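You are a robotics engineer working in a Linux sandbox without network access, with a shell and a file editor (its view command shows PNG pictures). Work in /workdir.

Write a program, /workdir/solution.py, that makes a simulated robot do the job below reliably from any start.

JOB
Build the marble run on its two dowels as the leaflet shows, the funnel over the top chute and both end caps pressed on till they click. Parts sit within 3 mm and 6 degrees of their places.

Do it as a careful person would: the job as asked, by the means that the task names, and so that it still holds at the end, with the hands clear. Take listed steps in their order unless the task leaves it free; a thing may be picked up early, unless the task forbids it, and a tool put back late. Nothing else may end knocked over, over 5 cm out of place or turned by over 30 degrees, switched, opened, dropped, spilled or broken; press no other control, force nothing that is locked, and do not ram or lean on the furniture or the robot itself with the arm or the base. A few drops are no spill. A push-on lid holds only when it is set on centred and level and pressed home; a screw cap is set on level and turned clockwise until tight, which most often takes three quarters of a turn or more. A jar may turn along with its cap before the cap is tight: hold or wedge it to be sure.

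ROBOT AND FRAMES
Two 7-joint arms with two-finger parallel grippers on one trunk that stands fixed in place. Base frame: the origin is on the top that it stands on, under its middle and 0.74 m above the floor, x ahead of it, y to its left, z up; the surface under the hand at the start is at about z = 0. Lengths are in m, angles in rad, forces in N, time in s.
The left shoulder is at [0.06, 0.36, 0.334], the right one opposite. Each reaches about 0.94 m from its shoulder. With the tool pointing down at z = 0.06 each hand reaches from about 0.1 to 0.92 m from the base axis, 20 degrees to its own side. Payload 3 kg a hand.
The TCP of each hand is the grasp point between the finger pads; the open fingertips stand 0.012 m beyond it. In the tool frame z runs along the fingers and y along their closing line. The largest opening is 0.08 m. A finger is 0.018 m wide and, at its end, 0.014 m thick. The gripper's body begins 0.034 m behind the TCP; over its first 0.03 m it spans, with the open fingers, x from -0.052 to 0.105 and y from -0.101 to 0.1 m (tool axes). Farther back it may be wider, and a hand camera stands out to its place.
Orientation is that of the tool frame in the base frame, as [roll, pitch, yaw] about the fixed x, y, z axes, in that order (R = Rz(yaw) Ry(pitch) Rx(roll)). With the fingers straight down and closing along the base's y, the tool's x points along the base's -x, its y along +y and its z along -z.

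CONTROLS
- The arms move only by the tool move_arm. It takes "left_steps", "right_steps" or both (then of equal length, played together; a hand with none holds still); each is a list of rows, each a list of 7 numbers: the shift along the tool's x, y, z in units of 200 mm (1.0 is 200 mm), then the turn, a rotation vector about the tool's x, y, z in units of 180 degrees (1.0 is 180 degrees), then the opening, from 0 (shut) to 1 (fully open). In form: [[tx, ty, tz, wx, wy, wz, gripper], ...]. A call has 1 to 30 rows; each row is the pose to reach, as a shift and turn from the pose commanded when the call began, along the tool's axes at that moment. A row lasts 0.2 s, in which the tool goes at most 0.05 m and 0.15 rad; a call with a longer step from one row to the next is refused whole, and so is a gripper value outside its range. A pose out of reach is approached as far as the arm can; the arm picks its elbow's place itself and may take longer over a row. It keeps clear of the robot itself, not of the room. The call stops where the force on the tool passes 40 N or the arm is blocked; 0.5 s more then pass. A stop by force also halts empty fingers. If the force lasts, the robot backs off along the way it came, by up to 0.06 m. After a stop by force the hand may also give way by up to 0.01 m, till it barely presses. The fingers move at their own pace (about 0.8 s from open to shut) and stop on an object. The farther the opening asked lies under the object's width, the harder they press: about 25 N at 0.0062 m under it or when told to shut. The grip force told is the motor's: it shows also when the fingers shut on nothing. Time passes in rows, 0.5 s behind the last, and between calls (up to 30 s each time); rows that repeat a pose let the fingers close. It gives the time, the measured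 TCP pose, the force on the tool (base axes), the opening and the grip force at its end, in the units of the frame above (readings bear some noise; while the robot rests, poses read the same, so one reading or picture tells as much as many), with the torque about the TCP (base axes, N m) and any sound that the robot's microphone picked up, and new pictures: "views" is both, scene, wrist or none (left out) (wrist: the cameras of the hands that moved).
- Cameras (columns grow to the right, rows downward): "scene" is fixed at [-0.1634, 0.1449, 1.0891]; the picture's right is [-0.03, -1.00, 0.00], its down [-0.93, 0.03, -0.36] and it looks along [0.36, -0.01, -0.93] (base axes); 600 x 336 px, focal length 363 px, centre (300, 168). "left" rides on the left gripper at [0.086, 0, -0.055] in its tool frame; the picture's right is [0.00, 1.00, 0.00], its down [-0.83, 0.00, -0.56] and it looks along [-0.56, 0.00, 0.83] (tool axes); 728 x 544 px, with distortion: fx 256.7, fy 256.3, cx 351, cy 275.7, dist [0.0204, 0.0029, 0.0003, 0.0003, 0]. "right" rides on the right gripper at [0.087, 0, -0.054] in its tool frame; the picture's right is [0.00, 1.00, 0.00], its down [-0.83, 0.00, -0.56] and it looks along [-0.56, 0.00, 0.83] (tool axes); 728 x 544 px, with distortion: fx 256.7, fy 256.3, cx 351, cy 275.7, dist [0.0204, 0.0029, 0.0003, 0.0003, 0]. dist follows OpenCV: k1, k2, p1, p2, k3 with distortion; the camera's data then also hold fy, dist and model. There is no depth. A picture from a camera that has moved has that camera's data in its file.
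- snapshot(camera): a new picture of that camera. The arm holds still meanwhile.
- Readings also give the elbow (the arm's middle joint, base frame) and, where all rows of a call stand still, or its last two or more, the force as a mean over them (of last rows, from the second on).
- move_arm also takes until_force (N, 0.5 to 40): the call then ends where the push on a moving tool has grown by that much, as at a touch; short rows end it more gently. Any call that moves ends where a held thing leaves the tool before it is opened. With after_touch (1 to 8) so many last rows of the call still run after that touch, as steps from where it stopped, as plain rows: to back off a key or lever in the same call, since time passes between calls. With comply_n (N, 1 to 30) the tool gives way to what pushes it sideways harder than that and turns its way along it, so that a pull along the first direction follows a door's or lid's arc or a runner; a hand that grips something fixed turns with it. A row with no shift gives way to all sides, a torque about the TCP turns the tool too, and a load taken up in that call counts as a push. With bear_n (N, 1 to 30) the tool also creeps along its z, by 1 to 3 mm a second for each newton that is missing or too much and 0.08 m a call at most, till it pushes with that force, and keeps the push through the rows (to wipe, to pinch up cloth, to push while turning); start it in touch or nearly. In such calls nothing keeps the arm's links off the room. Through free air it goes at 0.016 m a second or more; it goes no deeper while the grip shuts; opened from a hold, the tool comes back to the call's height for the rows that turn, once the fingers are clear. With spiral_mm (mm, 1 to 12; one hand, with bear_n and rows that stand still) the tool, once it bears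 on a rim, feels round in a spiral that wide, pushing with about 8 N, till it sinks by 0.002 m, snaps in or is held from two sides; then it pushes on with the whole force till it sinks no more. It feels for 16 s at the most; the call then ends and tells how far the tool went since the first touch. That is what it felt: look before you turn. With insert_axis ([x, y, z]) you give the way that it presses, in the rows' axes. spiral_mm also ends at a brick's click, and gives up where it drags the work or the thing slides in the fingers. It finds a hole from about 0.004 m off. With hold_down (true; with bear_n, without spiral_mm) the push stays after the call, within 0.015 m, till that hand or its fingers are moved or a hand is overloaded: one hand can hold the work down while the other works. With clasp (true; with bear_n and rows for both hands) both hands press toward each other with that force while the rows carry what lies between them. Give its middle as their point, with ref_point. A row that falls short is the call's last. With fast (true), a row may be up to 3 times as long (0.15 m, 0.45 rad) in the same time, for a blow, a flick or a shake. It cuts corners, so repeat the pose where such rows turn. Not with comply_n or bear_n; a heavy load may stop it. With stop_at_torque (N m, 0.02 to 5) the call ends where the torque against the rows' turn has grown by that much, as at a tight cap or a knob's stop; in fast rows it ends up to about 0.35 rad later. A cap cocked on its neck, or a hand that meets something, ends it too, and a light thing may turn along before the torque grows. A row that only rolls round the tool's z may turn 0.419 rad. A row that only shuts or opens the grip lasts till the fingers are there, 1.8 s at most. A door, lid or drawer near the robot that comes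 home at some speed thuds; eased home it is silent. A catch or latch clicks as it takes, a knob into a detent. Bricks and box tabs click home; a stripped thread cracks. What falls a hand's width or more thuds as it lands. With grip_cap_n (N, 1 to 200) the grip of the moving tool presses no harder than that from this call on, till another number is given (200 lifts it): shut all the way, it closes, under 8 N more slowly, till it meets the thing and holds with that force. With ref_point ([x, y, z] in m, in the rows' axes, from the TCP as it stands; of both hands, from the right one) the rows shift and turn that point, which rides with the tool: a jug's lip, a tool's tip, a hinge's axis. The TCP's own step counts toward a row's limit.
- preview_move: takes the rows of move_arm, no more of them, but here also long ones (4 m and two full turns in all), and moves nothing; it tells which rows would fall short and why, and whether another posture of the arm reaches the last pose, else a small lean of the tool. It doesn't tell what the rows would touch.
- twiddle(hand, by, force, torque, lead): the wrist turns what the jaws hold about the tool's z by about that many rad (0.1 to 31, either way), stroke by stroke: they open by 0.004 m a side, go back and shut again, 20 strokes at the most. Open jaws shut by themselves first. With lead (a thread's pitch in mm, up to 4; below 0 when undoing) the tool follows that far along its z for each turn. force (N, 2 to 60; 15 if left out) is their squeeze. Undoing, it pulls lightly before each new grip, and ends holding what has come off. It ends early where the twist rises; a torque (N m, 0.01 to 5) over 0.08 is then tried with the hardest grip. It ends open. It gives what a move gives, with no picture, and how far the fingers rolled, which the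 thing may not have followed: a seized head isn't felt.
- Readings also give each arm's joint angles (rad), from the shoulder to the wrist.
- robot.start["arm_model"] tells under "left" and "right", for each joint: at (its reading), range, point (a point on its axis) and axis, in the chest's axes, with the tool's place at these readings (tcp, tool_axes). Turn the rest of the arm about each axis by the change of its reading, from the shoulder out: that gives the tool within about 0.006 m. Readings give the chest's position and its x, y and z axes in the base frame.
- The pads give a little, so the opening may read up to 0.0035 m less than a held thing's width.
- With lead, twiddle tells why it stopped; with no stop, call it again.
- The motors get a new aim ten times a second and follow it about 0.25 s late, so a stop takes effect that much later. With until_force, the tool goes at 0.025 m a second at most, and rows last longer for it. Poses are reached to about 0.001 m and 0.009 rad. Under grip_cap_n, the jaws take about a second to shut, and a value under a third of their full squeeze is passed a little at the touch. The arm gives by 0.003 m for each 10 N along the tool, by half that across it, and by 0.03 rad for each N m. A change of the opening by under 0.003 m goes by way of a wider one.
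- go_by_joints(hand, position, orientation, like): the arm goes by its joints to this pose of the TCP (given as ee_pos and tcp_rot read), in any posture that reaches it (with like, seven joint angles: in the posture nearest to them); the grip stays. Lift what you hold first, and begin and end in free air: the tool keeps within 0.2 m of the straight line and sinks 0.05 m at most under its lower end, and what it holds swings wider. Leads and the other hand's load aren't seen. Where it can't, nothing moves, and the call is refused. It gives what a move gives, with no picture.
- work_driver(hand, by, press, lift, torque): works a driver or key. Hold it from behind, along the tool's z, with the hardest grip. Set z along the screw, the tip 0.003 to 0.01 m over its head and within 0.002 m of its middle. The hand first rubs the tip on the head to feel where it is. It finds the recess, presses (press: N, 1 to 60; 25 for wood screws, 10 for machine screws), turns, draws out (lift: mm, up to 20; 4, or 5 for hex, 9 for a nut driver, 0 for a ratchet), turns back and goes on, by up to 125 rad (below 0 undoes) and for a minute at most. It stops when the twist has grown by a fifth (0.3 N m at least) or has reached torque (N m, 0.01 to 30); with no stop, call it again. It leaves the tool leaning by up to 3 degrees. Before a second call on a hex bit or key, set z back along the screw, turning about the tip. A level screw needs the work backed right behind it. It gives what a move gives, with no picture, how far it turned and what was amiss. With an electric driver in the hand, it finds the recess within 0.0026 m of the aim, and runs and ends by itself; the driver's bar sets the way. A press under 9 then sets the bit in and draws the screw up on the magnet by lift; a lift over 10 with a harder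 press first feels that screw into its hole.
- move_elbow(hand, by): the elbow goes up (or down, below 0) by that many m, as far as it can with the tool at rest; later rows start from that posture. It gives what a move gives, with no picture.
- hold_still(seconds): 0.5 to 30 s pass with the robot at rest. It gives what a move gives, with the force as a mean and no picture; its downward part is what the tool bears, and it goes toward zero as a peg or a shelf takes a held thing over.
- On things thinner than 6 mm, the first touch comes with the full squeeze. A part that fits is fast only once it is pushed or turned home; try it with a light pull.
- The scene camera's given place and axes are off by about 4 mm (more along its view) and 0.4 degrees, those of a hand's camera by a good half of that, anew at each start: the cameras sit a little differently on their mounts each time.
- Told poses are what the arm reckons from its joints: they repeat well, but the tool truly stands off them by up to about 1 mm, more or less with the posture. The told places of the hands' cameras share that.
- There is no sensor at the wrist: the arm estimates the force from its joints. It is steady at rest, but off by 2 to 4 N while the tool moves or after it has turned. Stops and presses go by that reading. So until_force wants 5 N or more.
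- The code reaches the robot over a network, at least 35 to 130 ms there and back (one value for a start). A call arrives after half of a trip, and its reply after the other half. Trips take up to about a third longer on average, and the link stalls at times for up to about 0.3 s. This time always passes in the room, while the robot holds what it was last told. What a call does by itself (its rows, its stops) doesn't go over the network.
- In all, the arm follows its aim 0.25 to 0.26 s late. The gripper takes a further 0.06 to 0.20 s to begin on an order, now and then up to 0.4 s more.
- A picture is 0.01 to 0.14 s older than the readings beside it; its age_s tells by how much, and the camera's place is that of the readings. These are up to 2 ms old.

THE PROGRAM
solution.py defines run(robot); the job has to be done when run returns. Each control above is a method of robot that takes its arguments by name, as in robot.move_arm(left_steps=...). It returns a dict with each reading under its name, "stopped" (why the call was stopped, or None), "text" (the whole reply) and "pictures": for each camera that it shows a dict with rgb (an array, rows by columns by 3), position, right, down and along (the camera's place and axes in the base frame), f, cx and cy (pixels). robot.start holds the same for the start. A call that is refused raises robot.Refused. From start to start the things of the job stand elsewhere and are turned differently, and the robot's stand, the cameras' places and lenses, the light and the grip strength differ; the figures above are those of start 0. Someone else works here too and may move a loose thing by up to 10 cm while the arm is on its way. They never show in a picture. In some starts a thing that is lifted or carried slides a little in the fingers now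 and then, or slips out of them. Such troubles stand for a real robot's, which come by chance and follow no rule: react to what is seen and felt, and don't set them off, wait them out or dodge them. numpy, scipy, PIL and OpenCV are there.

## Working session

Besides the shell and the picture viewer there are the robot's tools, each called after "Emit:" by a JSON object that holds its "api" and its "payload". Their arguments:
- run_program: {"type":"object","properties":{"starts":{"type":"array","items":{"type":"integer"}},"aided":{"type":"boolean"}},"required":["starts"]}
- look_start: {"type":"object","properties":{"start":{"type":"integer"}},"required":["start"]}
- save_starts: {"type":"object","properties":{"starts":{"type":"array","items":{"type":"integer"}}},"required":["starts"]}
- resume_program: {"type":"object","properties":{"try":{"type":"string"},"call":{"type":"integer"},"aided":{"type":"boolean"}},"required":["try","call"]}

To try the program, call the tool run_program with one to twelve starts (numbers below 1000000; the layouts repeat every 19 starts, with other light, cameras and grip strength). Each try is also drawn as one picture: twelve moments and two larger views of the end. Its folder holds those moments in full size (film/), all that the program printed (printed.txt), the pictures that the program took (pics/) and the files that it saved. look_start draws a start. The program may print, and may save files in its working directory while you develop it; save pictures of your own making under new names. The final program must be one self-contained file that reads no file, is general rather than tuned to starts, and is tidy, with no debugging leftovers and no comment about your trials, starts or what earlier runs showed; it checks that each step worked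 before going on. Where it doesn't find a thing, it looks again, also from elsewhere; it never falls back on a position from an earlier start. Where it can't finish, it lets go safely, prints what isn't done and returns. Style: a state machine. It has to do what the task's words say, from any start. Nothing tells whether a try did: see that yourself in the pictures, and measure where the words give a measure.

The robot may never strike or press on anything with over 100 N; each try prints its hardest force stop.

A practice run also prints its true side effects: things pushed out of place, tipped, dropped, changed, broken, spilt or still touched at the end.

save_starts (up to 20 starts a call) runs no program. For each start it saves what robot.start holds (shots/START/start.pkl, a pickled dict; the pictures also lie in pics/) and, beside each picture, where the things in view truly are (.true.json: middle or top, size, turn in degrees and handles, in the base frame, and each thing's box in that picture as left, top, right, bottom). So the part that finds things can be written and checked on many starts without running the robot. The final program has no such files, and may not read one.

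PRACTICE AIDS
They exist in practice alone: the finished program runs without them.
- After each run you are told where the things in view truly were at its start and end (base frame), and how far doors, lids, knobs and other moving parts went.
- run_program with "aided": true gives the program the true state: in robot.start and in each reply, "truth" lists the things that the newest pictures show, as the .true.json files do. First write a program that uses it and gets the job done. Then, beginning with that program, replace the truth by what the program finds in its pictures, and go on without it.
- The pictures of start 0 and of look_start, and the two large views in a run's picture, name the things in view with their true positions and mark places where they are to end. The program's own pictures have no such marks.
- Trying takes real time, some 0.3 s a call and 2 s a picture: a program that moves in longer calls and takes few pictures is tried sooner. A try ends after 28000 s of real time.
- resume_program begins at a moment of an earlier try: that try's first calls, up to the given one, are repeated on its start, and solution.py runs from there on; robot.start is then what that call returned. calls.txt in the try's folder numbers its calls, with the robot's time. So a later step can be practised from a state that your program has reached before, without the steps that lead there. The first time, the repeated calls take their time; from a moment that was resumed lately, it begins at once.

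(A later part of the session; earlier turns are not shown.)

```bash
cd /workdir; ls; ls dev; ls -d tries/* 2>/dev/null | tail -8; ls | head -50; wc -l dev/src/*.py
```

```text
__pycache__
dev
pics
runs
shots
solution.py
start0
all_layouts.txt
ba.py
build.sh
cache
dv.py
errs.py
exp.sh
exp_align.py
exp_cap.py
exp_drop.py
exp_drop2.py
exp_room.py
exp_survey.py
final.sh
fix005.npy
g0.py
g1.py
g2.py
g3.py
g4.py
g5.py
layouts.pkl
lg.py
mini.py
mk_cal.py
mk_inhand.py
mounts.pkl
notes.py
pr.sh
rec.py
replay.py
seg.sh
src
src_v1
src_v2
src_v3
src_v4
src_v5
src_v6
st.py
t1.py
t10.py
t11.py
t12.py
t13.py
t14.py
t15.py
t16.py
t17.py
t18.py
t19.py
t2.py
t20.py
t21.py
t22.py
t23.py
t24.py
t25.py
t26.py
t27.py
t28.py
t29.py
t3.py
t30.py
t31.py
t32.py
t33.py
t34.py
t35.py
t36.py
t37.py
t38.py
t39.py
t4.py
t40.py
t41.py
t42.py
t5.py
t6.py
t7.py
t8.py
t9.py
tr.sh
two.sh
vw.py
x.py
__pycache__
dev
pics
runs
shots
solution.py
start0
    87 dev/src/10_base.py
   280 dev/src/20_arm.py
   174 dev/src/30_shapes.py
   208 dev/src/40_views.py
    71 dev/src/50_calibrate.py
   300 dev/src/60_find.py
   127 dev/src/70_room.py
   254 dev/src/80_plan.py
   484 dev/src/90_machine.py
  1985 total
```

```bash
cd /workdir/dev; cat seg.sh; cat tr.sh; cat src/90_machine.py
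```

```text
#!/bin/bash
# seg.sh rundir from to
grep -v -E '^ *$|slid\?|\] found|every row|\] seated|\] level|tilt: .[0-9., ]*.$' /workdir/runs/$1/printed.txt | awk -v a=$2 -v b=$3 '{if (match($0,/^ *\[[0-9]+\]/)) {s=substr($0,RSTART,RLENGTH); gsub(/[^0-9]/,"",s); n=s+0} if(n>=a&&n<=b) print}' | sed 's/the force on the tool changed by as much as was asked.*/TOUCH/; s/; the commanded pose is now the measured one//' | cut -c1-${W:-200}
#!/bin/bash
# tr.sh run-prefix [lines before] : troubles and outcome
for d in /workdir/runs/$1*; do echo "== $(basename $d)"; grep -v -E '^ *$|slid\?|\] found|every row|\] seated' $d/printed.txt | grep -E -B${2:-0} --no-group-separator "^Trouble|^Not done|^The marble|Error|^real" | cut -c1-${W:-170}; done


# ------------------------------------------------------------------ the state machine

# From where each hand looks over the table: x, y (m), yaw and pitch (degrees).
LOOKOUTS = {"right": [(0.48, 0.06, 190, -15), (0.29, 0.10, 200, -25), (0.22, -0.05, 180, -20), (0.44, -0.06, 290, -10),
                      (0.31, -0.18, 250, -25), (0.44, -0.18, 170, -25), (0.50, -0.38, 180, -12), (0.37, -0.38, 150, -25)],
            "left": [(0.30, 0.66, 200, -25), (0.46, 0.63, 180, -20), (0.36, 0.50, 180, -28), (0.49, 0.40, 170, -15),
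                     (0.47, 0.20, 120, -10), (0.37, 0.28, 70, -5), (0.29, 0.16, 180, -25)]}
HOVER = 22              # mm over its entry at which a part is sized up
LOW = 13 * MM
TIP_ZONE = box_skin((-7, -7, -20), (7, 7, 4), 14)
RETRY_SHIFTS = np.array([0 * X, 0 * X, X, -X, 0 * X, Y, -Y, 0 * X]) * 1.5 * MM
DETOUR, AWKWARD, HOPELESS = 4, 12, 40       # costs of plans
PATIENCE = 14           # troubles and detours borne in one step


class Builder:
    """Each state is a method that returns the next state."""

    def __init__(self, robot):
        self.robot = robot
        self.arms = [Arm(robot, "left"), Arm(robot, "right")]
        self.arm = self.base = self.clutter = self.plan = self.hold = self.first_sight = self.placed = None
        self.loose, self.doubted, self.first_views, self.first_stock = [], [], [], []
        self.final = self.offered = False
        self.done = self.surveys = self.setbacks = self.misses = 0

    @property
    def step(self):
        return LEAFLET[self.done]

    @property
    def stack(self):
        return built(self.base, self.done)

    def other(self, arm):
        return self.arms[arm is self.arms[0]]

    def relief(self, arm, without, done, loose):
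        parts = [self.base, *built(self.base, done), *loose]
        return Relief(np.vstack([self.clutter, robot_points(tuple(self.arms), arm and self.other(arm)),
                                 *(part.skin for part in parts if part is not without)]), self.base)

    def begin(self):
        for self.arm in self.arms:       # back from under the window sill
            self.arm.move(shifted(self.arm.aim, min(SILL_ZONE - self.arm.aim[0, 3], 0) * X))
        return self.survey

    def engage(self, arm):
        """Make one arm the working one and get the other out of its way."""
        self.arm = self.other(arm)
        self.arm.park()
        self.arm = arm

    def survey(self):
        views, shift = [], turn(2.4 * self.surveys * Z) @ X * [0.015, 0.04, 0] * (self.surveys > 0)
        self.surveys += 1
        for arm in sorted(self.arms, key=lambda arm: arm.parked):
            self.engage(arm)
            arm.opening = FULL_OPENING
            spots = [pose(shift + [x, y, TRAVEL_Z], tool_down(yaw * DEG, pitch * DEG))
                     for x, y, yaw, pitch in LOOKOUTS[arm.side]]
            own = []
            for spot in spots:
                with suppress(Trouble):     # the other pictures will do
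                    own.append(arm.look(arm.sweep([spot]) if own else arm.way_to(spot)))
                arm.straighten()
            if self.base is None:
                calibrate(arm, own)
            views += own
        return self.take_stock(views)

    def find_base(self, views):
        def fitted(guess):
            return fit(guess, best_views(guess, views, 8), loose_leeway(guess), riders=built(guess, self.done))

        def sought(guess):
            return search(guess, best_views(guess, views, 8), leeway((12, 12, 0), (0, 0, 4)), built(guess, self.done), 400)

        guesses = guess_base(views) + [self.base] * bool(self.base)
        base = best_of([Part(BASE, None), *map(fitted, guesses)])
        if base.score < SOUND:
            base = best_of([base, *map(fitted, map(sought, guesses))])
        if base.score: note("found", base)  # dev
        if base.score < FAIR:
            raise Trouble("the base is not to be seen")
        self.base = base

    def take_stock(self, views):
        self.find_base(views)
        if self.surveys == 1: self.done = max([0] + [n + 1 for n in range(11) if self.seated(n, views).score > 0.42])  # dev
        self.placed = self.seated(self.done, views)
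        placed = self.offered and self.placed.score > FAIR
        note("seated", self.placed)  # dev
        stack, self.loose = built(self.base, self.done + placed), []
        for shape, count in Counter(step.shape for step in LEAFLET[len(stack):]).items():
            self.loose += find(shape, count, views, stack, self.trust)
        kit = [self.base, *stack, *self.loose]
        rest = [view.without(kit) for view in views]
        props = [end - 6 * MM * Z for part in self.loose if part.shape is CHUTE for end in part.hulls[:2]]
        self.clutter = np.vstack([apart_from(np.vstack([map_clutter(rest), map_boards(rest)]), kit),
                                  *props, *map_leaflets(views)])
        for part in self.loose: note("found", part)  # dev
        if not self.first_views:
            self.first_views, self.first_stock = views, list(map(copy.copy, self.loose))
        return self.secure if placed else self.choose

    def trust(self, part):
        """A find counts for less if it has failed a closer look, or has shown from the first without passing for a part."""
        doubts = sum(alike(part, other) for other in self.doubted)
        if not any(overlap(part, other) for other in self.first_stock if other.shape is part.shape):
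            doubts += 2 * (rated(part, best_views(part, self.first_views, 6), loose_leeway(part)).score > 0.7 * part.score)
        return 0.7 ** doubts

    def seated(self, number, views):
        """One step's part as the views show it at its place."""
        *below, part = built(self.base, number + 1)
        views, others = best_views(part, views, 8), [self.base, *below, *self.stack[number + 1:]]
        if part.shape is FUNNEL:        # it sags and may turn on its dowel
            part = replace(part, hinge=pose(15 * MM * Z)).nudged(np.r_[0, 0, 0, 2 * DEG * Y])
            return refound(part, views, leeway((0.5, 0.5, 1.5), (0.5, 1, 8)), others)
        return rated(part, views, leeway((0.7, 0.7, 1.5), (0.3, 0.3, 0)), others)

    def around(self, part):
        """What may hide a part."""
        return [other for other in [MAST_PLATE, self.base, *self.stack, *self.loose] if other is not part]

    def intrudes(self, part):
        """Whether a part lies where the run is going to be."""
        run = Relief(np.vstack([other.skin for other in built(self.base, len(LEAFLET))]), self.base)
        return run.clearance(part.skin, sideways=True) < 2 * MM

    def plan_for(self, part, done, loose, goals, rough=False):
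        """The better arm's plan for a part at some step, among some loose parts."""
        return cheapest(best_plan(arm, part, self.relief(arm, part, done, loose), goals, rough) for arm in self.arms)

    def direct(self, part, done, loose):
        """The best plan that takes a part straight to its place."""
        if done > self.done and self.intrudes(part):
            return Plan(np.inf)
        return self.plan_for(part, done, loose, goals_on_base(self.base, LEAFLET[done]))

    def detour(self, part, loose, rough=False):
        """The best plan that sets a part down in the open; its cost counts the way on from there."""
        def prospect(moved):
            gain = moved.pose[2, 2] - part.pose[2, 2]       # in uprightness
            if gain < -0.5:
                return np.inf
            onward = self.direct(moved, self.turns_of(part)[0], others)
            if onward or gain < 0.5 and not rough:
                return onward.cost
            lifted = shifted(moved.pose, 0.02 * Z) @ spins(10 if part.shape.round else 360)     # for one more detour
            return HOPELESS * (2 - gain) + self.plan_for(moved, self.done, others, lambda grasp: (lifted, 0, 0)).cost

        others = [other for other in loose if other is not part]
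        goals = goals_on_table(part.shape, self.relief(None, part, len(LEAFLET), loose), prospect)
        return self.plan_for(part, self.done, loose, goals, rough)

    def salvage(self, part):
        return self.detour(part, self.loose, rough=True)

    def turns_of(self, part):
        """The steps still to come that can use a part."""
        return [number for number, step in enumerate(LEAFLET) if number >= self.done and step.shape is part.shape]

    def outlook(self, first, wanted):
        """What it will cost to use the other parts of a kind if one of them is used now."""
        others = [part for part in self.loose if part not in wanted]
        return min(sum(min(self.direct(part, number, [*order[count:], *others]).cost, HOPELESS)
                       for count, (part, number) in enumerate(zip(order, self.turns_of(first)[1:])))
                   for order in itertools.permutations(part for part in wanted if part is not first))

    def fetch_early(self):
        """A plan that brings out a part which the growing run would shut in."""
        for part in self.loose:
            turns, bearable = (3, HOPELESS) if part.shape is CHUTE else (1, AWKWARD)
            later = min(self.direct(part, number, []).cost for number in self.turns_of(part)[:turns])
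            if later > bearable and part.score > FAIR:
                plan = self.detour(part, self.loose) or later == np.inf and self.salvage(part)
                if plan and plan.cost < later - DETOUR:
                    return plan

    def clear_way(self, wanted):
        """A plan that takes away a neighbour which is in the hand's way."""
        wish = cheapest(self.direct(part, self.done, []) or self.detour(part, []) for part in wanted)
        if wish:
            hand = apply(wish.pick, np.vstack([HAND, fingers(wish.grasp.opening)]))
            return cheapest(self.detour(part, self.loose) for part in self.loose if part is not wish.part
                            and Relief(part.skin, self.base).clearance(hand, sideways=True) < 6 * MM)

    def choose(self):
        wanted = [part for part in self.loose if part.shape is self.step.shape]
        wanted = [part for part in wanted if part.score > FAIR] or wanted[:self.setbacks > 0]
        if not wanted:
            raise Trouble(f"no {self.step.shape.name} is to be seen")
        direct = min((self.direct(part, self.done, self.loose) for part in wanted),
                     key=lambda plan: plan.cost + (0.9 * self.outlook(plan.part, wanted) if plan else 0))
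        plan = self.step.shape is CHUTE and self.fetch_early()
        if not plan and direct.cost > AWKWARD:
            plan = cheapest(self.detour(part, self.loose) for part in ([direct.part] if direct else wanted))
            plan = plan.cost < direct.cost - DETOUR and plan
        plan = plan or direct or self.clear_way(wanted) or cheapest(map(self.salvage, wanted))
        if not plan and np.any(self.clutter[:, 2] < LOW):     # the fingers can feel their way among low things
            self.clutter = self.clutter[self.clutter[:, 2] >= LOW]
            return self.choose
        if not plan:
            self.doubted += [part for part in wanted if part.score < SOUND]
            raise Trouble(f"no way to take the {self.step.shape.name}")
        self.plan, self.final = plan, plan is direct
        self.setbacks += not self.final
        note("STEP", self.done, "" if self.final else "DETOUR", self.plan)  # dev
        return self.approach

    def approach(self):
        plan, arm, part = self.plan, self.plan.arm, self.plan.part
        self.engage(arm)
        arm.opening = np.clip(plan.grasp.opening + 20 * MM, 48 * MM, FULL_OPENING)
        arm.travel(arm.way_to_aisle(), [arm.in_aisle(plan.pick)], [at_height(plan.pick, TRAVEL_Z)])
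        if not arm.can_follow(arm.line(plan.pick, 0.025) + arm.line(arm.aim, 0.025, plan.pick)):
            arm.refused.append(plan.pick)
            raise Trouble(f"the {arm.side} arm can't get at the {part.shape.name} that way", self.choose)
        view = arm.look(arm.line(at_height(plan.pick, max(plan.pick[2, 3] + 0.05, 0.1))))
        expected = Part(part.shape, plan.source)
        seen = best_of(refound(guess, [view], loose_leeway(expected, height=0.7), self.around(part))
                       for guess in [expected] + [expected.flipped] * int(part.shape is CUP and abs(part.pose[2, 2]) > 0.8))
        note("close", seen, (seen.middle - plan.part.middle) / MM)  # dev
        if seen.score < FAIR or not alike(seen, expected):
            self.doubted.append(part)
            raise Trouble(f"the {part.shape.name} is not where it was seen")
        change = seen.pose @ inverse(plan.source)
        plan.pick = at_height(pose(apply(change, plan.pick[:3, 3]), turn(rotvec(change[:3, :3]) * Z) @ plan.pick[:3, :3]),
                              plan.pick[2, 3])
        part.pose = plan.source = seen.pose
        return self.take

    def take(self):
        plan, arm, grasp = self.plan, self.arm, self.plan.grasp
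        arm.opening = grasp.opening
        up = Z - plan.pick[2, 1] * plan.pick[:3, 1]     # along the pads
        arm.move(shifted(plan.pick, 0.03 * up), step=0.015, rest=3)
        short = arm.lower(plan.pick, 0.004)
        if short > 7 * MM:
            arm.refused.append(plan.pick)
            raise Trouble(f"the hand met something on its way to the {grasp.shape.name}")
        if short > 1.5 * MM:
            arm.move(shifted(plan.pick, (short + MM) * up), rest=2)
        note("at pick", (arm.pose - plan.pick)[:3, 3] / MM, arm.width / MM)  # dev
        arm.opening = 0
        view = arm.look()
        note("grip", arm.width / MM, arm.force)  # dev
        if not arm.holding or abs(arm.width - grasp.width + MM) > 3.5 * MM and not grasp.rough:
            raise Trouble(f"the fingers missed the {grasp.shape.name}")
        off = inverse(plan.source @ grasp.pose) @ arm.pose      # the pads centre and square the part
        part = pinched(grasp.shape, nudged(grasp.pose, np.r_[off[:3, 3] * [1, 0, 1], rotvec(off[:3, :3]) * Y]), view)
        note("pinched", part)  # dev
        self.hold, self.first_sight = replace(grasp, pose=inverse(part.pose) @ view.tool), (part, view)
        arm.move(shifted(arm.aim, 0.03 * Z), step=0.008)
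        return self.carry if self.final else self.set_down

    def check_hold(self):
        if not self.arm.holding:
            raise Trouble(f"the {self.hold.shape.name} has slipped")

    def in_hand(self, view):
        """The held part as a picture shows it."""
        self.check_hold()
        part = followed(*self.first_sight, view)
        change = self.hold.pose @ inverse(view.tool) @ part.pose  # dev
        note("in hand", part, change[:3, 3] / MM, rotvec(change[:3, :3]) / DEG, self.arm.width / MM)  # dev
        if part.score < SEEN:
            raise Trouble(f"the {part.shape.name} sits awry in the fingers", self.put_aside)
        self.hold = replace(self.hold, pose=inverse(part.pose) @ view.tool)
        return part

    def retarget(self, goals):
        """Change the goal if another suits the part much better as it sits in the fingers. Tells whether any does."""
        plan, arm = self.plan, self.arm
        (ends, costs, twists), = rate_goals(arm, [self.hold], self.relief(arm, plan.part, self.done, self.loose), goals)
        costs += 0.3 * np.abs(twists - arm.chain.twist(arm.aim)) + DETOUR * (np.abs(ends - plan.goal).max((1, 2)) > 0.05)
        note("retarget", costs.min(initial=np.inf))  # dev
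        if costs.min(initial=np.inf) == np.inf:
            return False
        plan.goal = ends[costs.argmin()]
        return True

    def put_aside(self):
        """Free the hand at the nearest good place."""
        plan, self.final = self.plan, False
        relief = self.relief(None, plan.part, len(LEAFLET), self.loose)
        if not self.retarget(goals_on_table(plan.part.shape, relief, lambda part: 5 * (1 - part.pose[2, 2]))):
            plan.goal = plan.pick @ inverse(self.hold.pose)
        self.lay_down()
        return self.survey

    def set_down(self):
        plan, arm = self.plan, self.arm
        self.in_hand(arm.look(arm.way_to(at_height(plan.goal @ self.hold.pose, TRAVEL_Z))))
        if not self.retarget(plan.goals):
            return self.put_aside
        part = settled(Part(plan.part.shape, plan.goal))
        view = self.lay_down()
        part = refound(part, [view], loose_leeway(part, height=0.7), self.around(plan.part))
        note("set down", part)  # dev
        if part.score < SOUND:
            return self.survey
        self.loose[self.loose.index(plan.part)] = part
        return self.choose

    def lay_down(self):
        """Leave the held part at its goal on the table. Gives a picture from just above it."""
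        arm, down = self.arm, self.plan.goal @ self.hold.pose
        arm.follow(arm.way_to(shifted(down, 0.03 * Z)))
        self.check_hold()
        arm.lower(down, 0.003)
        self.let_go()
        return arm.look(arm.line(shifted(arm.aim, 0.07 * Z), 0.015))

    def let_go(self):
        grasp = self.plan.grasp
        self.arm.grip(grasp.opening + max(self.arm.width - grasp.width, 0))
        self.hold = None

    def tool_at(self, height):
        """The tool's pose that has the held part over its place at a height."""
        place = shifted(self.base.pose @ self.step.at(height), RETRY_SHIFTS[self.misses % len(RETRY_SHIFTS)])
        if self.step.shape.round:
            place = pose(place[:3, 3], self.plan.goal[:3, :3])
        return place @ self.hold.pose

    def vantages(self, over):
        """Two poses near the one over the part's place that together show best where the dowels' tips are."""
        if self.step.shape is CUP:
            return [over]
        arm, (part, view) = self.arm, self.first_sight
        poses = np.array([shifted(over, (x, y, 0.02)) for x, y in itertools.product(np.linspace(-0.12, 0.12, 5), repeat=2)])
        costs = pose_costs(arm, poses, 0, self.relief(arm, self.plan.part, self.done, self.loose), 0)
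        costs[np.abs(arm.chain.twist(poses) - arm.chain.twist(over)) > 1] = np.inf
        doubts = 0.02 * (costs + costs[:, None])
        for tip in apply(self.base.pose, self.step.tips):
            sights = apply(inverse(view.tool), view.camera[:3, 3]) @ poses[:, :3, :3].transpose(0, 2, 1) + poses[:, :3, 3] - tip
            shares = np.array([view.sees(apply(view.tool @ inverse(T), tip + TIP_ZONE), [part]).mean() for T in poses])
            known = (np.eye(3) - np.einsum("ni,nj->nij", unit(sights), unit(sights))) \
                * (shares ** 3 / (0.2 + 2 * norm(sights)) ** 2)[:, None, None]
            doubts += np.trace(inverse(known + known[:, None] + np.diag([0.1, 0.1, 1]))[..., :2, :2], axis1=2, axis2=3)
        note("vantages", doubts.min(), (poses[list(np.unravel_index(doubts.argmin(), doubts.shape))] - over)[:, :2, 3].ravel() / MM)  # dev
        return poses[list(np.unravel_index(doubts.argmin(), doubts.shape))] if costs.min() < np.inf else [over]

    def carry(self):
        arm, step = self.arm, self.step
        over, self.offered = self.tool_at(step.entries[0] + HOVER), True
        views = [arm.look(arm.line(T) if count else arm.way_to(T)) for count, T in enumerate(self.vantages(over))]
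        part = self.in_hand(views[-1])
        if not self.retarget(goals_on_base(self.base, step)):
            raise Trouble(f"the {step.shape.name} can't go to its place as it is held", self.put_aside)
        if np.abs(self.tool_at(step.entries[0] + HOVER) - over).max() > 0.2:
            raise Trouble(f"the {step.shape.name} has to come in another way", self.carry)
        tip = step.tips.mean(0)
        views = [view.without([Part(part.shape, view.tool @ inverse(self.hold.pose))]) for view in views]
        base = refound(Part(BASE, at_height(self.base.pose, 0), hinge=pose(tip)), views,
                       leeway((3, 3, 0.2), (0.15, 0.15, 1)), self.stack)
        note("base", base, (base.pose - self.base.pose)[:3, 3] / MM)  # dev
        if base.score < FAIR:
            raise Trouble("the base is not where it was", self.put_aside)
        level = turn(heading(base.pose[:3, 0]) * Z)
        self.base = Part(BASE, pose(apply(base.pose, tip) - level @ tip, level))
        note("level", self.base)  # dev
        return self.insert

    def insert(self):
        arm, step = self.arm, self.step
        arm.move(self.tool_at(step.entries[0] + HOVER), rest=1)
        arm.sounds = ""
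        for entry in step.entries:
            depth = min(7, entry - step.seat + 1)
            arm.move(self.tool_at(entry + 10), step=0.012)
            arm.move(self.tool_at(entry + 4), step=0.006, rest=3)
            short = arm.lower(self.tool_at(entry - depth), 0.0015)
            note("entry", short / MM, (arm.pose - arm.aim)[:3, 3] / MM, arm.force)  # dev
            if step.shape is CHUTE:     # it would sooner turn in the fingers than push back
                view = arm.look().without([Part(dowel_top(max(step.entries[0] - entry - 7, 1)), self.base.pose)])
                short += abs(self.in_hand(view).pose[2, 0]) * SPAN / 2
            if short > 0.55 * depth * MM:
                raise Trouble(f"the {step.shape.name} did not go on")
        short = arm.lower(self.tool_at(step.release), 0.005)
        note("down", short / MM, (arm.pose - self.tool_at(step.release))[:3, 3] / MM, arm.force)  # dev
        if short > 4 * MM:
            raise Trouble(f"the {step.shape.name} stuck on its way down")
        self.let_go()
        return self.verify

    def verify(self):
        arm = self.arm
        for way, spot in ((arm.line, shifted(arm.aim, 0.04 * Z)), (arm.way_to, arm.in_aisle(arm.aim))):
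            self.placed = self.seated(self.done, [arm.look(way(spot))])
            note("verify", self.placed)  # dev
            if self.placed.score > FAIR:
                return self.secure
        raise Trouble(f"the {self.step.shape.name} is not to be seen at its place")

    @property
    def skew(self):
        return heading(self.placed.pose[:3, 0] @ self.base.pose[:3, :3])

    def secure(self):
        if self.step.shape is FUNNEL and abs(self.skew) > (2 + self.setbacks / 3) * DEG:
            raise Trouble("the funnel is turned aside", self.align)
        return self.press if self.step.shape is CAP else self.advance

    def align(self):
        """Turn the funnel on its dowel till it stands over the chute."""
        arm, grasp, axis = self.plan.arm, self.plan.grasp, pose(self.placed.pose[:3, 3])
        self.engage(arm)
        arm.opening = grasp.opening
        arm.follow(arm.way_to(shifted(self.placed.pose @ grasp.pose, 0.03 * Z)))
        arm.lower(self.placed.pose @ grasp.pose, 0.004)
        arm.grip(0)
        arm.move(axis @ pose(rotation=turn(-self.skew * Z)) @ inverse(axis) @ arm.aim, rest=2)
        self.let_go()
        return self.verify

    def advance(self):
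        self.loose = [part for part in self.loose if part is not self.plan.part]
        self.done += 1
        self.setbacks, self.misses, self.offered = 0, 0, False
        for arm in self.arms:
            arm.sounds, arm.refused = "", []
        return self.choose if self.done < len(LEAFLET) else self.finish

    def press(self):
        """Push the cap home with the shut fingertips, which can't pull it off again."""
        arm = self.plan.arm
        self.engage(arm)
        home = apply(self.base.pose @ self.step.at(self.step.seat), (CAP.high[2] + FINGER[:, 2].max()) * Z)
        over = arm.upright(home + 0.03 * Z, arm.chain.twist(self.plan.goal @ self.plan.grasp.pose))
        arm.opening = 0
        arm.follow(arm.way_to(over))
        for depth in range(-6, 24, 2):
            arm.move(pose(home - depth * MM * Z, over[:3, :3]), step=0.006 if depth < -4 else 0.001, rest=2)
            note("press", depth, (arm.pose[:3, 3] - home) / MM, arm.force)  # dev
            if arm.force[2] > (14 if arm.clicked else 30):
                break
        arm.move(over, step=0.005)
        arm.grip(FULL_OPENING / 2)
        if not arm.clicked:
            raise Trouble("the end cap did not click")
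        return self.advance

    def recover(self):
        """Get clear after a trouble; then try again with what is held, or look round."""
        arm = self.arm
        arm.grip(arm.opening)       # shut fingers close on nothing if the part is gone
        if arm.opening == 0 and not (arm.holding and self.hold):
            self.let_go()
        arm.move(at_height(arm.aim, TRAVEL_Z), step=0.01 if self.hold else 0.02)
        arm.travel(arm.way_to_aisle())
        if not self.hold:
            return self.survey
        self.misses += self.final
        return self.carry if self.final and self.misses % 4 else self.put_aside

    def finish(self):
        self.arm.park()
        print("The marble run is built.")

    def give_up(self):
        for act in [self.put_aside, self.let_go] * bool(self.hold) + [self.arm.park]:
            with suppress(Trouble, self.robot.Refused):
                act()
        print("Not done:", ", ".join(step.shape.name for step in LEAFLET[self.done:]))


def run(robot):
    builder = Builder(robot)
    state = builder.begin
    while state and builder.setbacks <= PATIENCE:
        try:
            state = state()
        except (Trouble, robot.Refused) as trouble:
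            print("Trouble:", trouble.args[0])
            builder.setbacks += 1
            state = (*trouble.args[1:], builder.recover)[0]
    if state:
        builder.give_up()
```

```bash
cd /workdir/dev; ls ../runs/029_start85 ../runs/029_start85/film; W=190 ./seg.sh 029_start85 0 1000 | head -90
```

```text
../runs/029_start85:
calls.txt
film
film.png
log.pkl
pics
printed.txt
solution.py

../runs/029_start85/film:
00_0s.png
01_40s.png
02_90s.png
03_169s.png
04_246s.png
05_361s.png
06_515s.png
07_729s.png
08_1038s.png
09_1228s.png
10_1486s.png
11_1674s.png
[27] STEP 9 DETOUR right chute cost 45.7 w56 pick [449 107  19] yaw 160 pitch -0 grasp [213   2 -13] yaw 227 pitch 24 to [122  -4  39] yaw 320 pitch 29
[32] close chute [400.4 199.1  20.9] [-38.9  -4.  -59.3] sc 0.65 <err [-0.6  0.1 -0.1] y-59 t39> [-0.3  0.4 -0.5]
[34] at pick [ 0.3 -0.3  0.3] 64.00
[35] grip 17.60 [2.  3.4 1.8]
[35] pinched chute [399.  197.7  22.4] [-38.5  -3.  -58.7] sc 0.09 <err [34.  12.7 -9.6] y-35 t90>
[38] in hand chute [ 123.9 -105.9  328.3] [-0.9 -6.9 90.9] sc 0.18 <err [ 11.9 -27.9  78.3] y78 t64> [  1.2  -2.  -10.6] [-0.8 -0.3  0.8] 13.70
Trouble: the chute sits awry in the fingers
[38] retarget 8.84
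  [40] move_arm stopped in row 7 (right hand): TOUCH
  [41] move_arm stopped in row 3 (right hand): TOUCH
[67] STEP 9 DETOUR right chute cost 31.1 w20 pick [ 158 -100   24] yaw 273 pitch -17 grasp [114 -10  -4] yaw 90 pitch -86 to [121 -45  62] yaw 285 pitch -1
[77] close chute [ 157.3 -104.5   13.9] [-89.5  -0.3 101.1] sc 0.76 <err [ 0.3 -0.5 -0.1] y101 t90> [ 0.4 -0.1  0.1]
[79] at pick [0.3 0.1 0.4] 25.80
[80] grip 19.40 [0.3 0.8 1.2]
[80] pinched chute [ 157.3 -104.3   14.2] [-89.6  -0.2 101. ] sc 0.90 <err [ 0.3 -0.3  0.2] y101 t90>
[83] in hand chute [113.7 -48.2 334.2] [-44.  -16.5  99.5] sc 0.88 <err [ 0.7 -0.2  0.2] y100 t47> [-0.3 -0.4 -0.5] [-0.   0.   0.2] 19.40
[83] retarget 24.31
[87] set down chute [108.3 -47.5  11.8] [ 0.5 -7.  88.2] sc 0.33 <err [-1.7 -6.5 -2.2] y96 t90>
[112] STEP 9 DETOUR right chute cost 39.8 w20 pick [ 109 -108   23] yaw 268 pitch -17 grasp [ 44 -10   6] yaw 90 pitch -86 to [ 146 -234   62] yaw 285 pitch -1
[123] close chute [110.3 -40.8  13.4] [-90.3  -0.3  95.9] sc 0.78 <err [ 0.3  0.2 -0.6] y96 t90> [1.1 0.9 0.4]
[125] at pick [-0.2 -0.6 -0.3] 26.00
[126] grip 0.00 [ 1.1 -1.5  1. ]
Trouble: the fingers missed the chute
[155] STEP 9 DETOUR left chute cost 90.7 w40 pick [ 87 105  15] yaw 60 pitch -12 grasp [179  -2 -12] yaw 271 pitch 71 to [129  61  51] yaw 45 pitch 21
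[161] close chute [85.2 34.7 12.2] [-90.    0.5  96.1] sc 0.75 <err [ 0.2 -1.3 -1.8] y96 t90> [ 1.  -0.4 -0.6]
[163] at pick [-0.3  0.1 -0. ] 47.50
[164] grip 15.50 [-0.5 -0.2  1.7]
[164] pinched chute [85.9 33.9 12. ] [-90.2  -0.1  96.4] sc 0.12 <err [28.9 -7.1 -2. ] y77 t90>
  [165] move_arm stopped in row 4 (left hand): the force on the tool passed its limit at 55 N (the readings are from after the stop)
Trouble: stopped in row 4 (left hand): the force on the tool passed its limit at 55 N (the readings are from after the stop)
  [167] move_arm stopped in row 3 (left hand): the force on the tool passed its limit at 59 N (the readings are from after the stop)
Trouble: stopped in row 3 (left hand): the force on the tool passed its limit at 59 N (the readings are from after the stop)
  [169] move_arm stopped in row 3 (left hand): the force on the tool passed its limit at 46 N (the readings are from after the stop)
Trouble: stopped in row 3 (left hand): the force on the tool passed its limit at 46 N (the readings are from after the stop)
  [171] move_arm stopped in row 3 (left hand): the force on the tool passed its limit at 45 N (the readings are from after the stop)
Trouble: stopped in row 3 (left hand): the force on the tool passed its limit at 45 N (the readings are from after the stop)
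  [173] move_arm stopped in row 3 (left hand): the force on the tool passed its limit at 45 N (the readings are from after the stop)
Trouble: stopped in row 3 (left hand): the force on the tool passed its limit at 45 N (the readings are from after the stop)
  [175] move_arm stopped in row 3 (left hand): the force on the tool passed its limit at 44 N (the readings are from after the stop)
Trouble: stopped in row 3 (left hand): the force on the tool passed its limit at 44 N (the readings are from after the stop)
  [177] move_arm stopped in row 3 (left hand): the force on the tool passed its limit at 57 N (the readings are from after the stop)
Trouble: stopped in row 3 (left hand): the force on the tool passed its limit at 57 N (the readings are from after the stop)
  [179] move_arm stopped in row 3 (left hand): the force on the tool passed its limit at 46 N (the readings are from after the stop)
Trouble: stopped in row 3 (left hand): the force on the tool passed its limit at 46 N (the readings are from after the stop)
  [181] move_arm stopped in row 3 (left hand): the force on the tool passed its limit at 44 N (the readings are from after the stop)
Trouble: stopped in row 3 (left hand): the force on the tool passed its limit at 44 N (the readings are from after the stop)
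[181] retarget 23.71
  [182] move_arm stopped in row 1 (left hand): the force on the tool passed its limit at 42 N (the readings are from after the stop)
  [184] move_arm stopped in row 2 (left hand): the force on the tool passed its limit at 44 N (the readings are from after the stop)
Not done: chute, funnel, end cap, end cap
real 632 cpu 200
```

```bash
cd /workdir/dev; cat src/80_plan.py
```

```text
# ------------------------------------------------------------------ planning a step

@dataclass
class Step:
    """One part of the leaflet and its place on the base, in mm from the foot of the tall dowel."""
    shape: Shape
    x: float
    seat: float             # the part's height when it is home
    entries: tuple          # its heights where a hole meets a dowel's tip, or it meets the recess
    yaw: float = 0

    def at(self, height):
        return pose(np.array([self.x, 0, height]) * MM, turn(self.yaw * DEG * Z))

    @property
    def tips(self):
        """Where the part first meets the base."""
        return np.array([(0, 0, 246), (220, 0, 192)] if self.shape is CHUTE else [(self.x, 0, self.entries[0])]) * MM

    @property
    def release(self):
        """The palm can't pass a dowel's tip, so a spacer slides the rest of the way."""
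        return self.entries[0] - 22 if self.shape in SPACERS else self.seat


LEAFLET = [Step(CUP, 192, 14, (18,)),
           Step(MEDIUM, 0, 18, (246,)), Step(SHORT, 220, 18, (192,)), Step(CHUTE, 0, 66, (246, 216)),
           Step(SHORT, 0, 80, (246,)), Step(LONG, 220, 56, (192,)), Step(CHUTE, 220, 128, (270, 192), 180),
           Step(LONG, 0, 118, (246,)), Step(SHORT, 220, 142, (192,)), Step(CHUTE, 0, 190, (246, 216)),
           Step(FUNNEL, 0, 204, (246,)),
           Step(CAP, 0, 236, (246,)), Step(CAP, 220, 182, (192,))]


def built(base, done):
    return [Part(step.shape, base.pose @ step.at(step.seat)) for step in LEAFLET[:done]]


@dataclass(eq=False)
class Grasp:
    """A way to hold a part."""
    shape: Shape
    pose: np.ndarray        # the tool's, in the part's frame
    width: float
    cost: float
    rough: bool = False     # the part may turn as the fingers close

    @property
    def opening(self):
        return self.width + (5.5 if self.shape is CHUTE and not self.rough else 8) * MM

    @cached_property
    def fits(self):
        """Whether the open hand keeps off the part, and the part hangs no lower than it may in travel."""
        gaps = self.shape.tree.query
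        return apply(inverse(self.pose), self.shape.creases[:, :3])[:, 2].max() < 0.075 \
            and gaps(apply(self.pose, HAND), distance_upper_bound=6 * MM)[0].min() == np.inf \
            and gaps(apply(self.pose, fingers(self.opening)), distance_upper_bound=2.5 * MM)[0].min() == np.inf


@dataclass
class Plan:
    cost: float
    arm: Arm = None
    part: Part = None
    grasp: Grasp = None
    source: np.ndarray = None       # the part's pose, of those that look alike the one to grasp it by
    pick: np.ndarray = None         # the tool's pose for taking it
    goal: np.ndarray = None         # the part's pose where it is let go
    goals: object = None            # what else would do

    def __bool__(self):
        return bool(self.cost < np.inf)


def spins(step):
    return np.array([pose(rotation=turn(angle * DEG * Z)) for angle in np.arange(0, 360, step)])


def chute_grasps():
    """Across both walls or by one; best with the camera raised over one end, so that it sees that hole."""
    for out in (45, 62, 80, 92, 103, 115, 130, 150, 175):
        for (x, yaw), pitch in itertools.product(((out, 180), (220 - out, 0)), (-45, -37, -30, -25, -20, -10, 0, 12, 20, 30)):
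            z = 17 + abs(pitch) / 8 - 0.141 * x
            cost = abs(out - 105) / 25 + abs(pitch + 20) / 25 + 2 * (pitch < 10 and out > 92 - 0.6 * pitch)
            yield (x, 0, z), tool_down(yaw * DEG, pitch * DEG), 28, cost
            for y in (-12.2, 12.2):
                yield (x, y, z + 4), tool_down(yaw * DEG, pitch * DEG), 3.6, cost + 8
            for roll, width in ((90, 20), (180, 28), (270, 20)):        # for one that has fallen over
                R = turn(roll * DEG * unit(X - 0.141 * Z))
                yield (x, 0, 12 - 0.141 * x) + (20 - width / 2) * R[:, 2], R @ tool_down(yaw * DEG, pitch * DEG), width, cost


def funnel_grasps():
    """By its tube; best with the bowl in front of the camera."""
    for z, yaw, pitch in itertools.product((21, -2), range(-180, 180, 15), (-35, -25, -10, *range(0, 320, 15))):
        tilt = abs(wrap((pitch + 10) * DEG))
        yield (0, 0, z), tool_down(yaw * DEG, pitch * DEG), 20, 1.4 * tilt + abs(yaw) / 90 + 3 * (z < 21)


def round_grasps(shape):
    """Near the upper end. The cup is held so that the fingers keep off the base and the dowel beside the recess."""
    for lean in (0, 7, 14, 21, 29, 37, 45, 52, 60, 75, 90) + (105, 120, 135, 150, 165) * (shape not in SPACERS):
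        if shape is CUP:
            places = [(-2, 0, np.interp(lean, (0, 30, 60, 90, 135), (18, 20.5, 20, 12, 1)))]
        elif shape is CAP:
            places = [(0, 0, np.interp(lean, (60, 90, 135), (13, 10, 0)))]
        else:
            places = [(0, 0, 15), (0, 0, 22)] if shape is SHORT else [(0, 0, shape.high[2] / MM - 14)]
        for (rank, place), pitch in itertools.product(enumerate(places), {lean, -lean}):
            cost = 2 * rank + lean / (60 if shape is CUP else 30)
            yield place, tool_down(0, pitch * DEG), round(2 * shape.high[0] / MM), cost


@cache
def grasps(shape):
    """The ways to hold a part by faces that the pads fit."""
    ways = chute_grasps() if shape is CHUTE else funnel_grasps() if shape is FUNNEL else round_grasps(shape)
    return [Grasp(shape, pose(np.array(place) * MM, rotation), width * MM, cost) for place, rotation, width, cost in ways]


def rough_grasps(part):
    """Any pinch from above, however the part lies."""
    body, skin = apply(part.pose, part.shape.body), part.skin
    for yaw, pitch in itertools.product(range(0, 360, 10), (-50, -38, -25, -12, 0, 12, 25)):
        R = tool_down(yaw * DEG, pitch * DEG)
        points, centre = skin @ R, body.mean(0) @ R
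        for x in np.quantile(body @ R[:, 0], np.linspace(0.1, 0.9, 7)):
            slab = points[np.abs(points[:, 0] - x) < 9.5 * MM]
            left, right = (slab[side * slab[:, 1] > np.max(side * slab[:, 1]) - MM].mean(0) for side in (-1, 1))
            width, middle = 4 * MM * np.ceil(np.ptp(slab[:, 1]) / (4 * MM)), (left + right) / 2
            if width < 73 * MM and abs(middle[0] - x) < 5 * MM:
                cost = width / 6 + norm(middle - centre) / 25 + norm((right - left)[::2]) / 4 + abs(middle[0] - x)
                yield Grasp(part.shape, inverse(part.pose) @ pose(R @ [x, *middle[1:]], R), width, cost / MM, True)


def squeeze_cost(clearance, least):
    return np.inf if clearance < least - 1e-6 else 8 * np.exp((least - clearance) / (4 * MM))


def pose_costs(arm, poses, opening, relief, finger_margin, limits=np.inf):
    """What speaks against going down to each of some tool poses: tight places and awkward postures."""
    costs, limits, tips, chain, q = np.zeros(len(poses)), np.minimum(limits, 60), fingers(opening), arm.chain, None
    for i in np.flatnonzero(costs < limits):
        costs[i] = 0.5 * squeeze_cost(relief.clearance(apply(poses[i], tips), sideways=True), finger_margin)
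    for i in np.flatnonzero(costs < limits):
        costs[i] += squeeze_cost(relief.clearance(apply(poses[i], HAND)), 2 * MM)
    for T in arm.refused:
        costs[(norm((poses - T)[:, :2, 3]) < 15 * MM) & (np.abs(poses - T).max((1, 2)) < 0.45)] += 25
    left = np.flatnonzero(costs < limits)
    for share in (1, 0.6, 0.3, 0):
        if not len(left):
            break
        tools = np.array([shifted(T, share * max(TRAVEL_Z - T[2, 3], 0) * Z) for T in poses[left]])
        q, reached = chain.solve(tools, q)
        room, swivel = np.minimum(q - chain.low, chain.high - q), np.abs(q[:, 2])
        reached &= (room[:, 6] > 0.08) | (swivel < 0.6)     # a wrist at its stop throws the elbow about
        costs[left] += np.where(reached, 1.5 * np.exp(-room.min(1) / 0.1) + swivel + 0.05 * q[:, 4] ** 2
                                + 0.5 * np.maximum(1.2 - q[:, 3], 0), np.inf)
        left, q = left[reached], q[reached]
        for i, T, links in zip(left, tools[reached], chain.links(q) if len(q) else ()):
            from_itself = min(cdist(links[-6:], links[:8]).min() - 0.05, cdist(apply(T, HAND[::30]), links[:8]).min())
            costs[i] += 8 * np.exp((0.09 - from_itself) / 0.012)
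            if share in (0, 1):
                costs[i] += squeeze_cost(relief.clearance((links[-8:, None] + LINK_SKIN).reshape(-1, 3)), 6 * MM)
    return np.where(costs < limits, costs, np.inf)


def goals_on_base(base, step):
    """For a grasp: the poses in which a step's part may be let go on the base, their costs, and the fingers' margin."""
    ends = base.pose @ step.at(step.release) @ spins(7.5 if step.shape is CUP else 15 if step.shape.round else 360)
    return lambda grasp: (ends[(ends @ grasp.pose)[:, 2, 2] < 0.05 - 0.5 * (not step.shape.round)], 0,
                          2 * MM * (step.shape is CUP))


def goals_on_table(shape, relief, prospect):
    """The same for setting a part down in the open, where `prospect` tells the cost of going on from there."""
    places = []
    for bearing in (90, 0) if shape is CHUTE else (90,):
        spots = relief.open_spots((shape.body[:60] - shape.middle) @ turn(bearing * DEG * Z))
        for spot, (up, basin) in itertools.product(spots, shape.rests):
            for yaw in bearing + np.arange(0, 360, 180 if shape is CHUTE else 45 if shape is FUNNEL else 360 if up[2] else 90):
                part = resting(shape, spot, turn(yaw * DEG * Z) @ raising(up))
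                cost = prospect(part)
                places += [(part.pose @ spin, basin * DEG * share, cost) for share in (0, 0.5, 1)
                           for spin in spins(20 if shape.round else 360) if cost < np.inf]
    if not places:
        return lambda grasp: (np.zeros((0, 4, 4)), 0, 0)
    rests, tilts, costs = map(np.array, zip(*places))

    def goals(grasp):       # the hand leans less than it should and lets the part tip into its rest
        ends, swing = rests.copy(), unit(np.cross((rests @ grasp.pose)[:, :3, 2], -Z))
        ends[:, :3, :3] = turn(tilts[:, None] * swing) @ rests[:, :3, :3]
        ends[:, :3, 3] += (rests - ends)[:, :3, :3] @ shape.middle
        ends[:, 2, 3] -= lowest(ends, shape.creases[:, :3])
        drops = np.max([0 * tilts, (5 if shape.round else 11) * MM - lowest(ends @ grasp.pose, HAND),
                        MM - lowest(ends @ grasp.pose, fingers(grasp.opening))], 0)
        ends[:, 2, 3] += drops
        falls = (ends - rests)[:, 2] @ np.r_[shape.middle, 1]
        fine = drops < 5 * MM if shape.round else falls < 65 * MM
        return ends[fine], (costs + 6 * tilts + 200 * falls)[fine], 0
    return goals


def rate_goals(arm, holds, relief, goals, limit=np.inf):
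    """For each of some grasps of one width: the goals that suit it, their costs and the wrist's twist at them."""
    ends, costs, finger_margins = zip(*map(goals, holds))
    tools = np.concatenate([some @ grasp.pose for some, grasp in zip(ends, holds)])
    costs = np.concatenate([np.broadcast_to(cost, len(some)) for some, cost in zip(ends, costs)])
    costs = costs + pose_costs(arm, tools, holds[0].opening, relief, finger_margins[0], limit - costs)
    cuts = np.cumsum([len(some) for some in ends])
    return list(zip(ends, np.split(costs, cuts), np.split(arm.chain.twist(tools), cuts)))


def ways_to_take(part, group):
    """Grasps from above, each raised as far as the fingertips need to stay off what the part rests on."""
    shape = part.shape
    floor = max(lowest(part.pose, shape.creases[:, :3]), 0) + 1.5 * MM
    looks_same = [part] + [part.flipped] * (shape in SPACERS)
    alike = np.array([same.pose @ spin for same in looks_same for spin in spins(10 if shape.round else 360)])
    for grasp in group:
        for source, T in zip(alike[:1] if grasp.rough else alike, alike @ grasp.pose):
            if T[2, 2] < -0.6 and abs(T[2, 1]) < 0.4:
                lift = max(floor - lowest(T, fingers(grasp.opening)), 0)
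                if lift < 8 * MM and grasp.fits:
                    yield grasp, source, shifted(T, lift * Z), grasp.cost + 4 * abs(T[2, 1]) + 200 * lift


def best_plan(arm, part, relief, goals, rough=False):
    """The cheapest way for one arm to bring a part to one of its goals; its cost is infinite if there is none."""
    best, choice = Plan(np.inf, arm, part), list(rough_grasps(part)) if rough else grasps(part.shape)
    for width in dict.fromkeys(grasp.width for grasp in choice):
        group = [grasp for grasp in choice if grasp.width == width and grasp.cost < best.cost]
        options = list(ways_to_take(part, group))
        if not options:
            continue
        holds, sources, picks, costs = map(np.array, zip(*options))
        costs += pose_costs(arm, picks, group[0].opening, relief, 0) + 100 * relief.covers(part)
        while costs.min() < best.cost:      # a few grasps at a time, the most promising first
            batch = list(dict.fromkeys(holds[np.argsort(costs)][:np.sum(costs < best.cost)]))[:3 if part.shape.round else 30]
            ratings = rate_goals(arm, batch, relief, goals, best.cost - costs.min())
            for grasp, (ends, end_costs, twists) in zip(batch, ratings):
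                own = np.flatnonzero(holds == grasp)
                totals = costs[own, None] + end_costs + 0.3 * np.abs(arm.chain.twist(picks[own])[:, None] - twists)
                if totals.min(initial=np.inf) < best.cost:
                    i, j = np.unravel_index(totals.argmin(), totals.shape)
                    best = Plan(totals[i, j], arm, part, grasp, sources[own[i]], picks[own[i]], ends[j], goals)
                costs[own] = np.inf
    return best


def cheapest(plans):
    return min(plans, key=lambda plan: plan.cost, default=Plan(np.inf))
```

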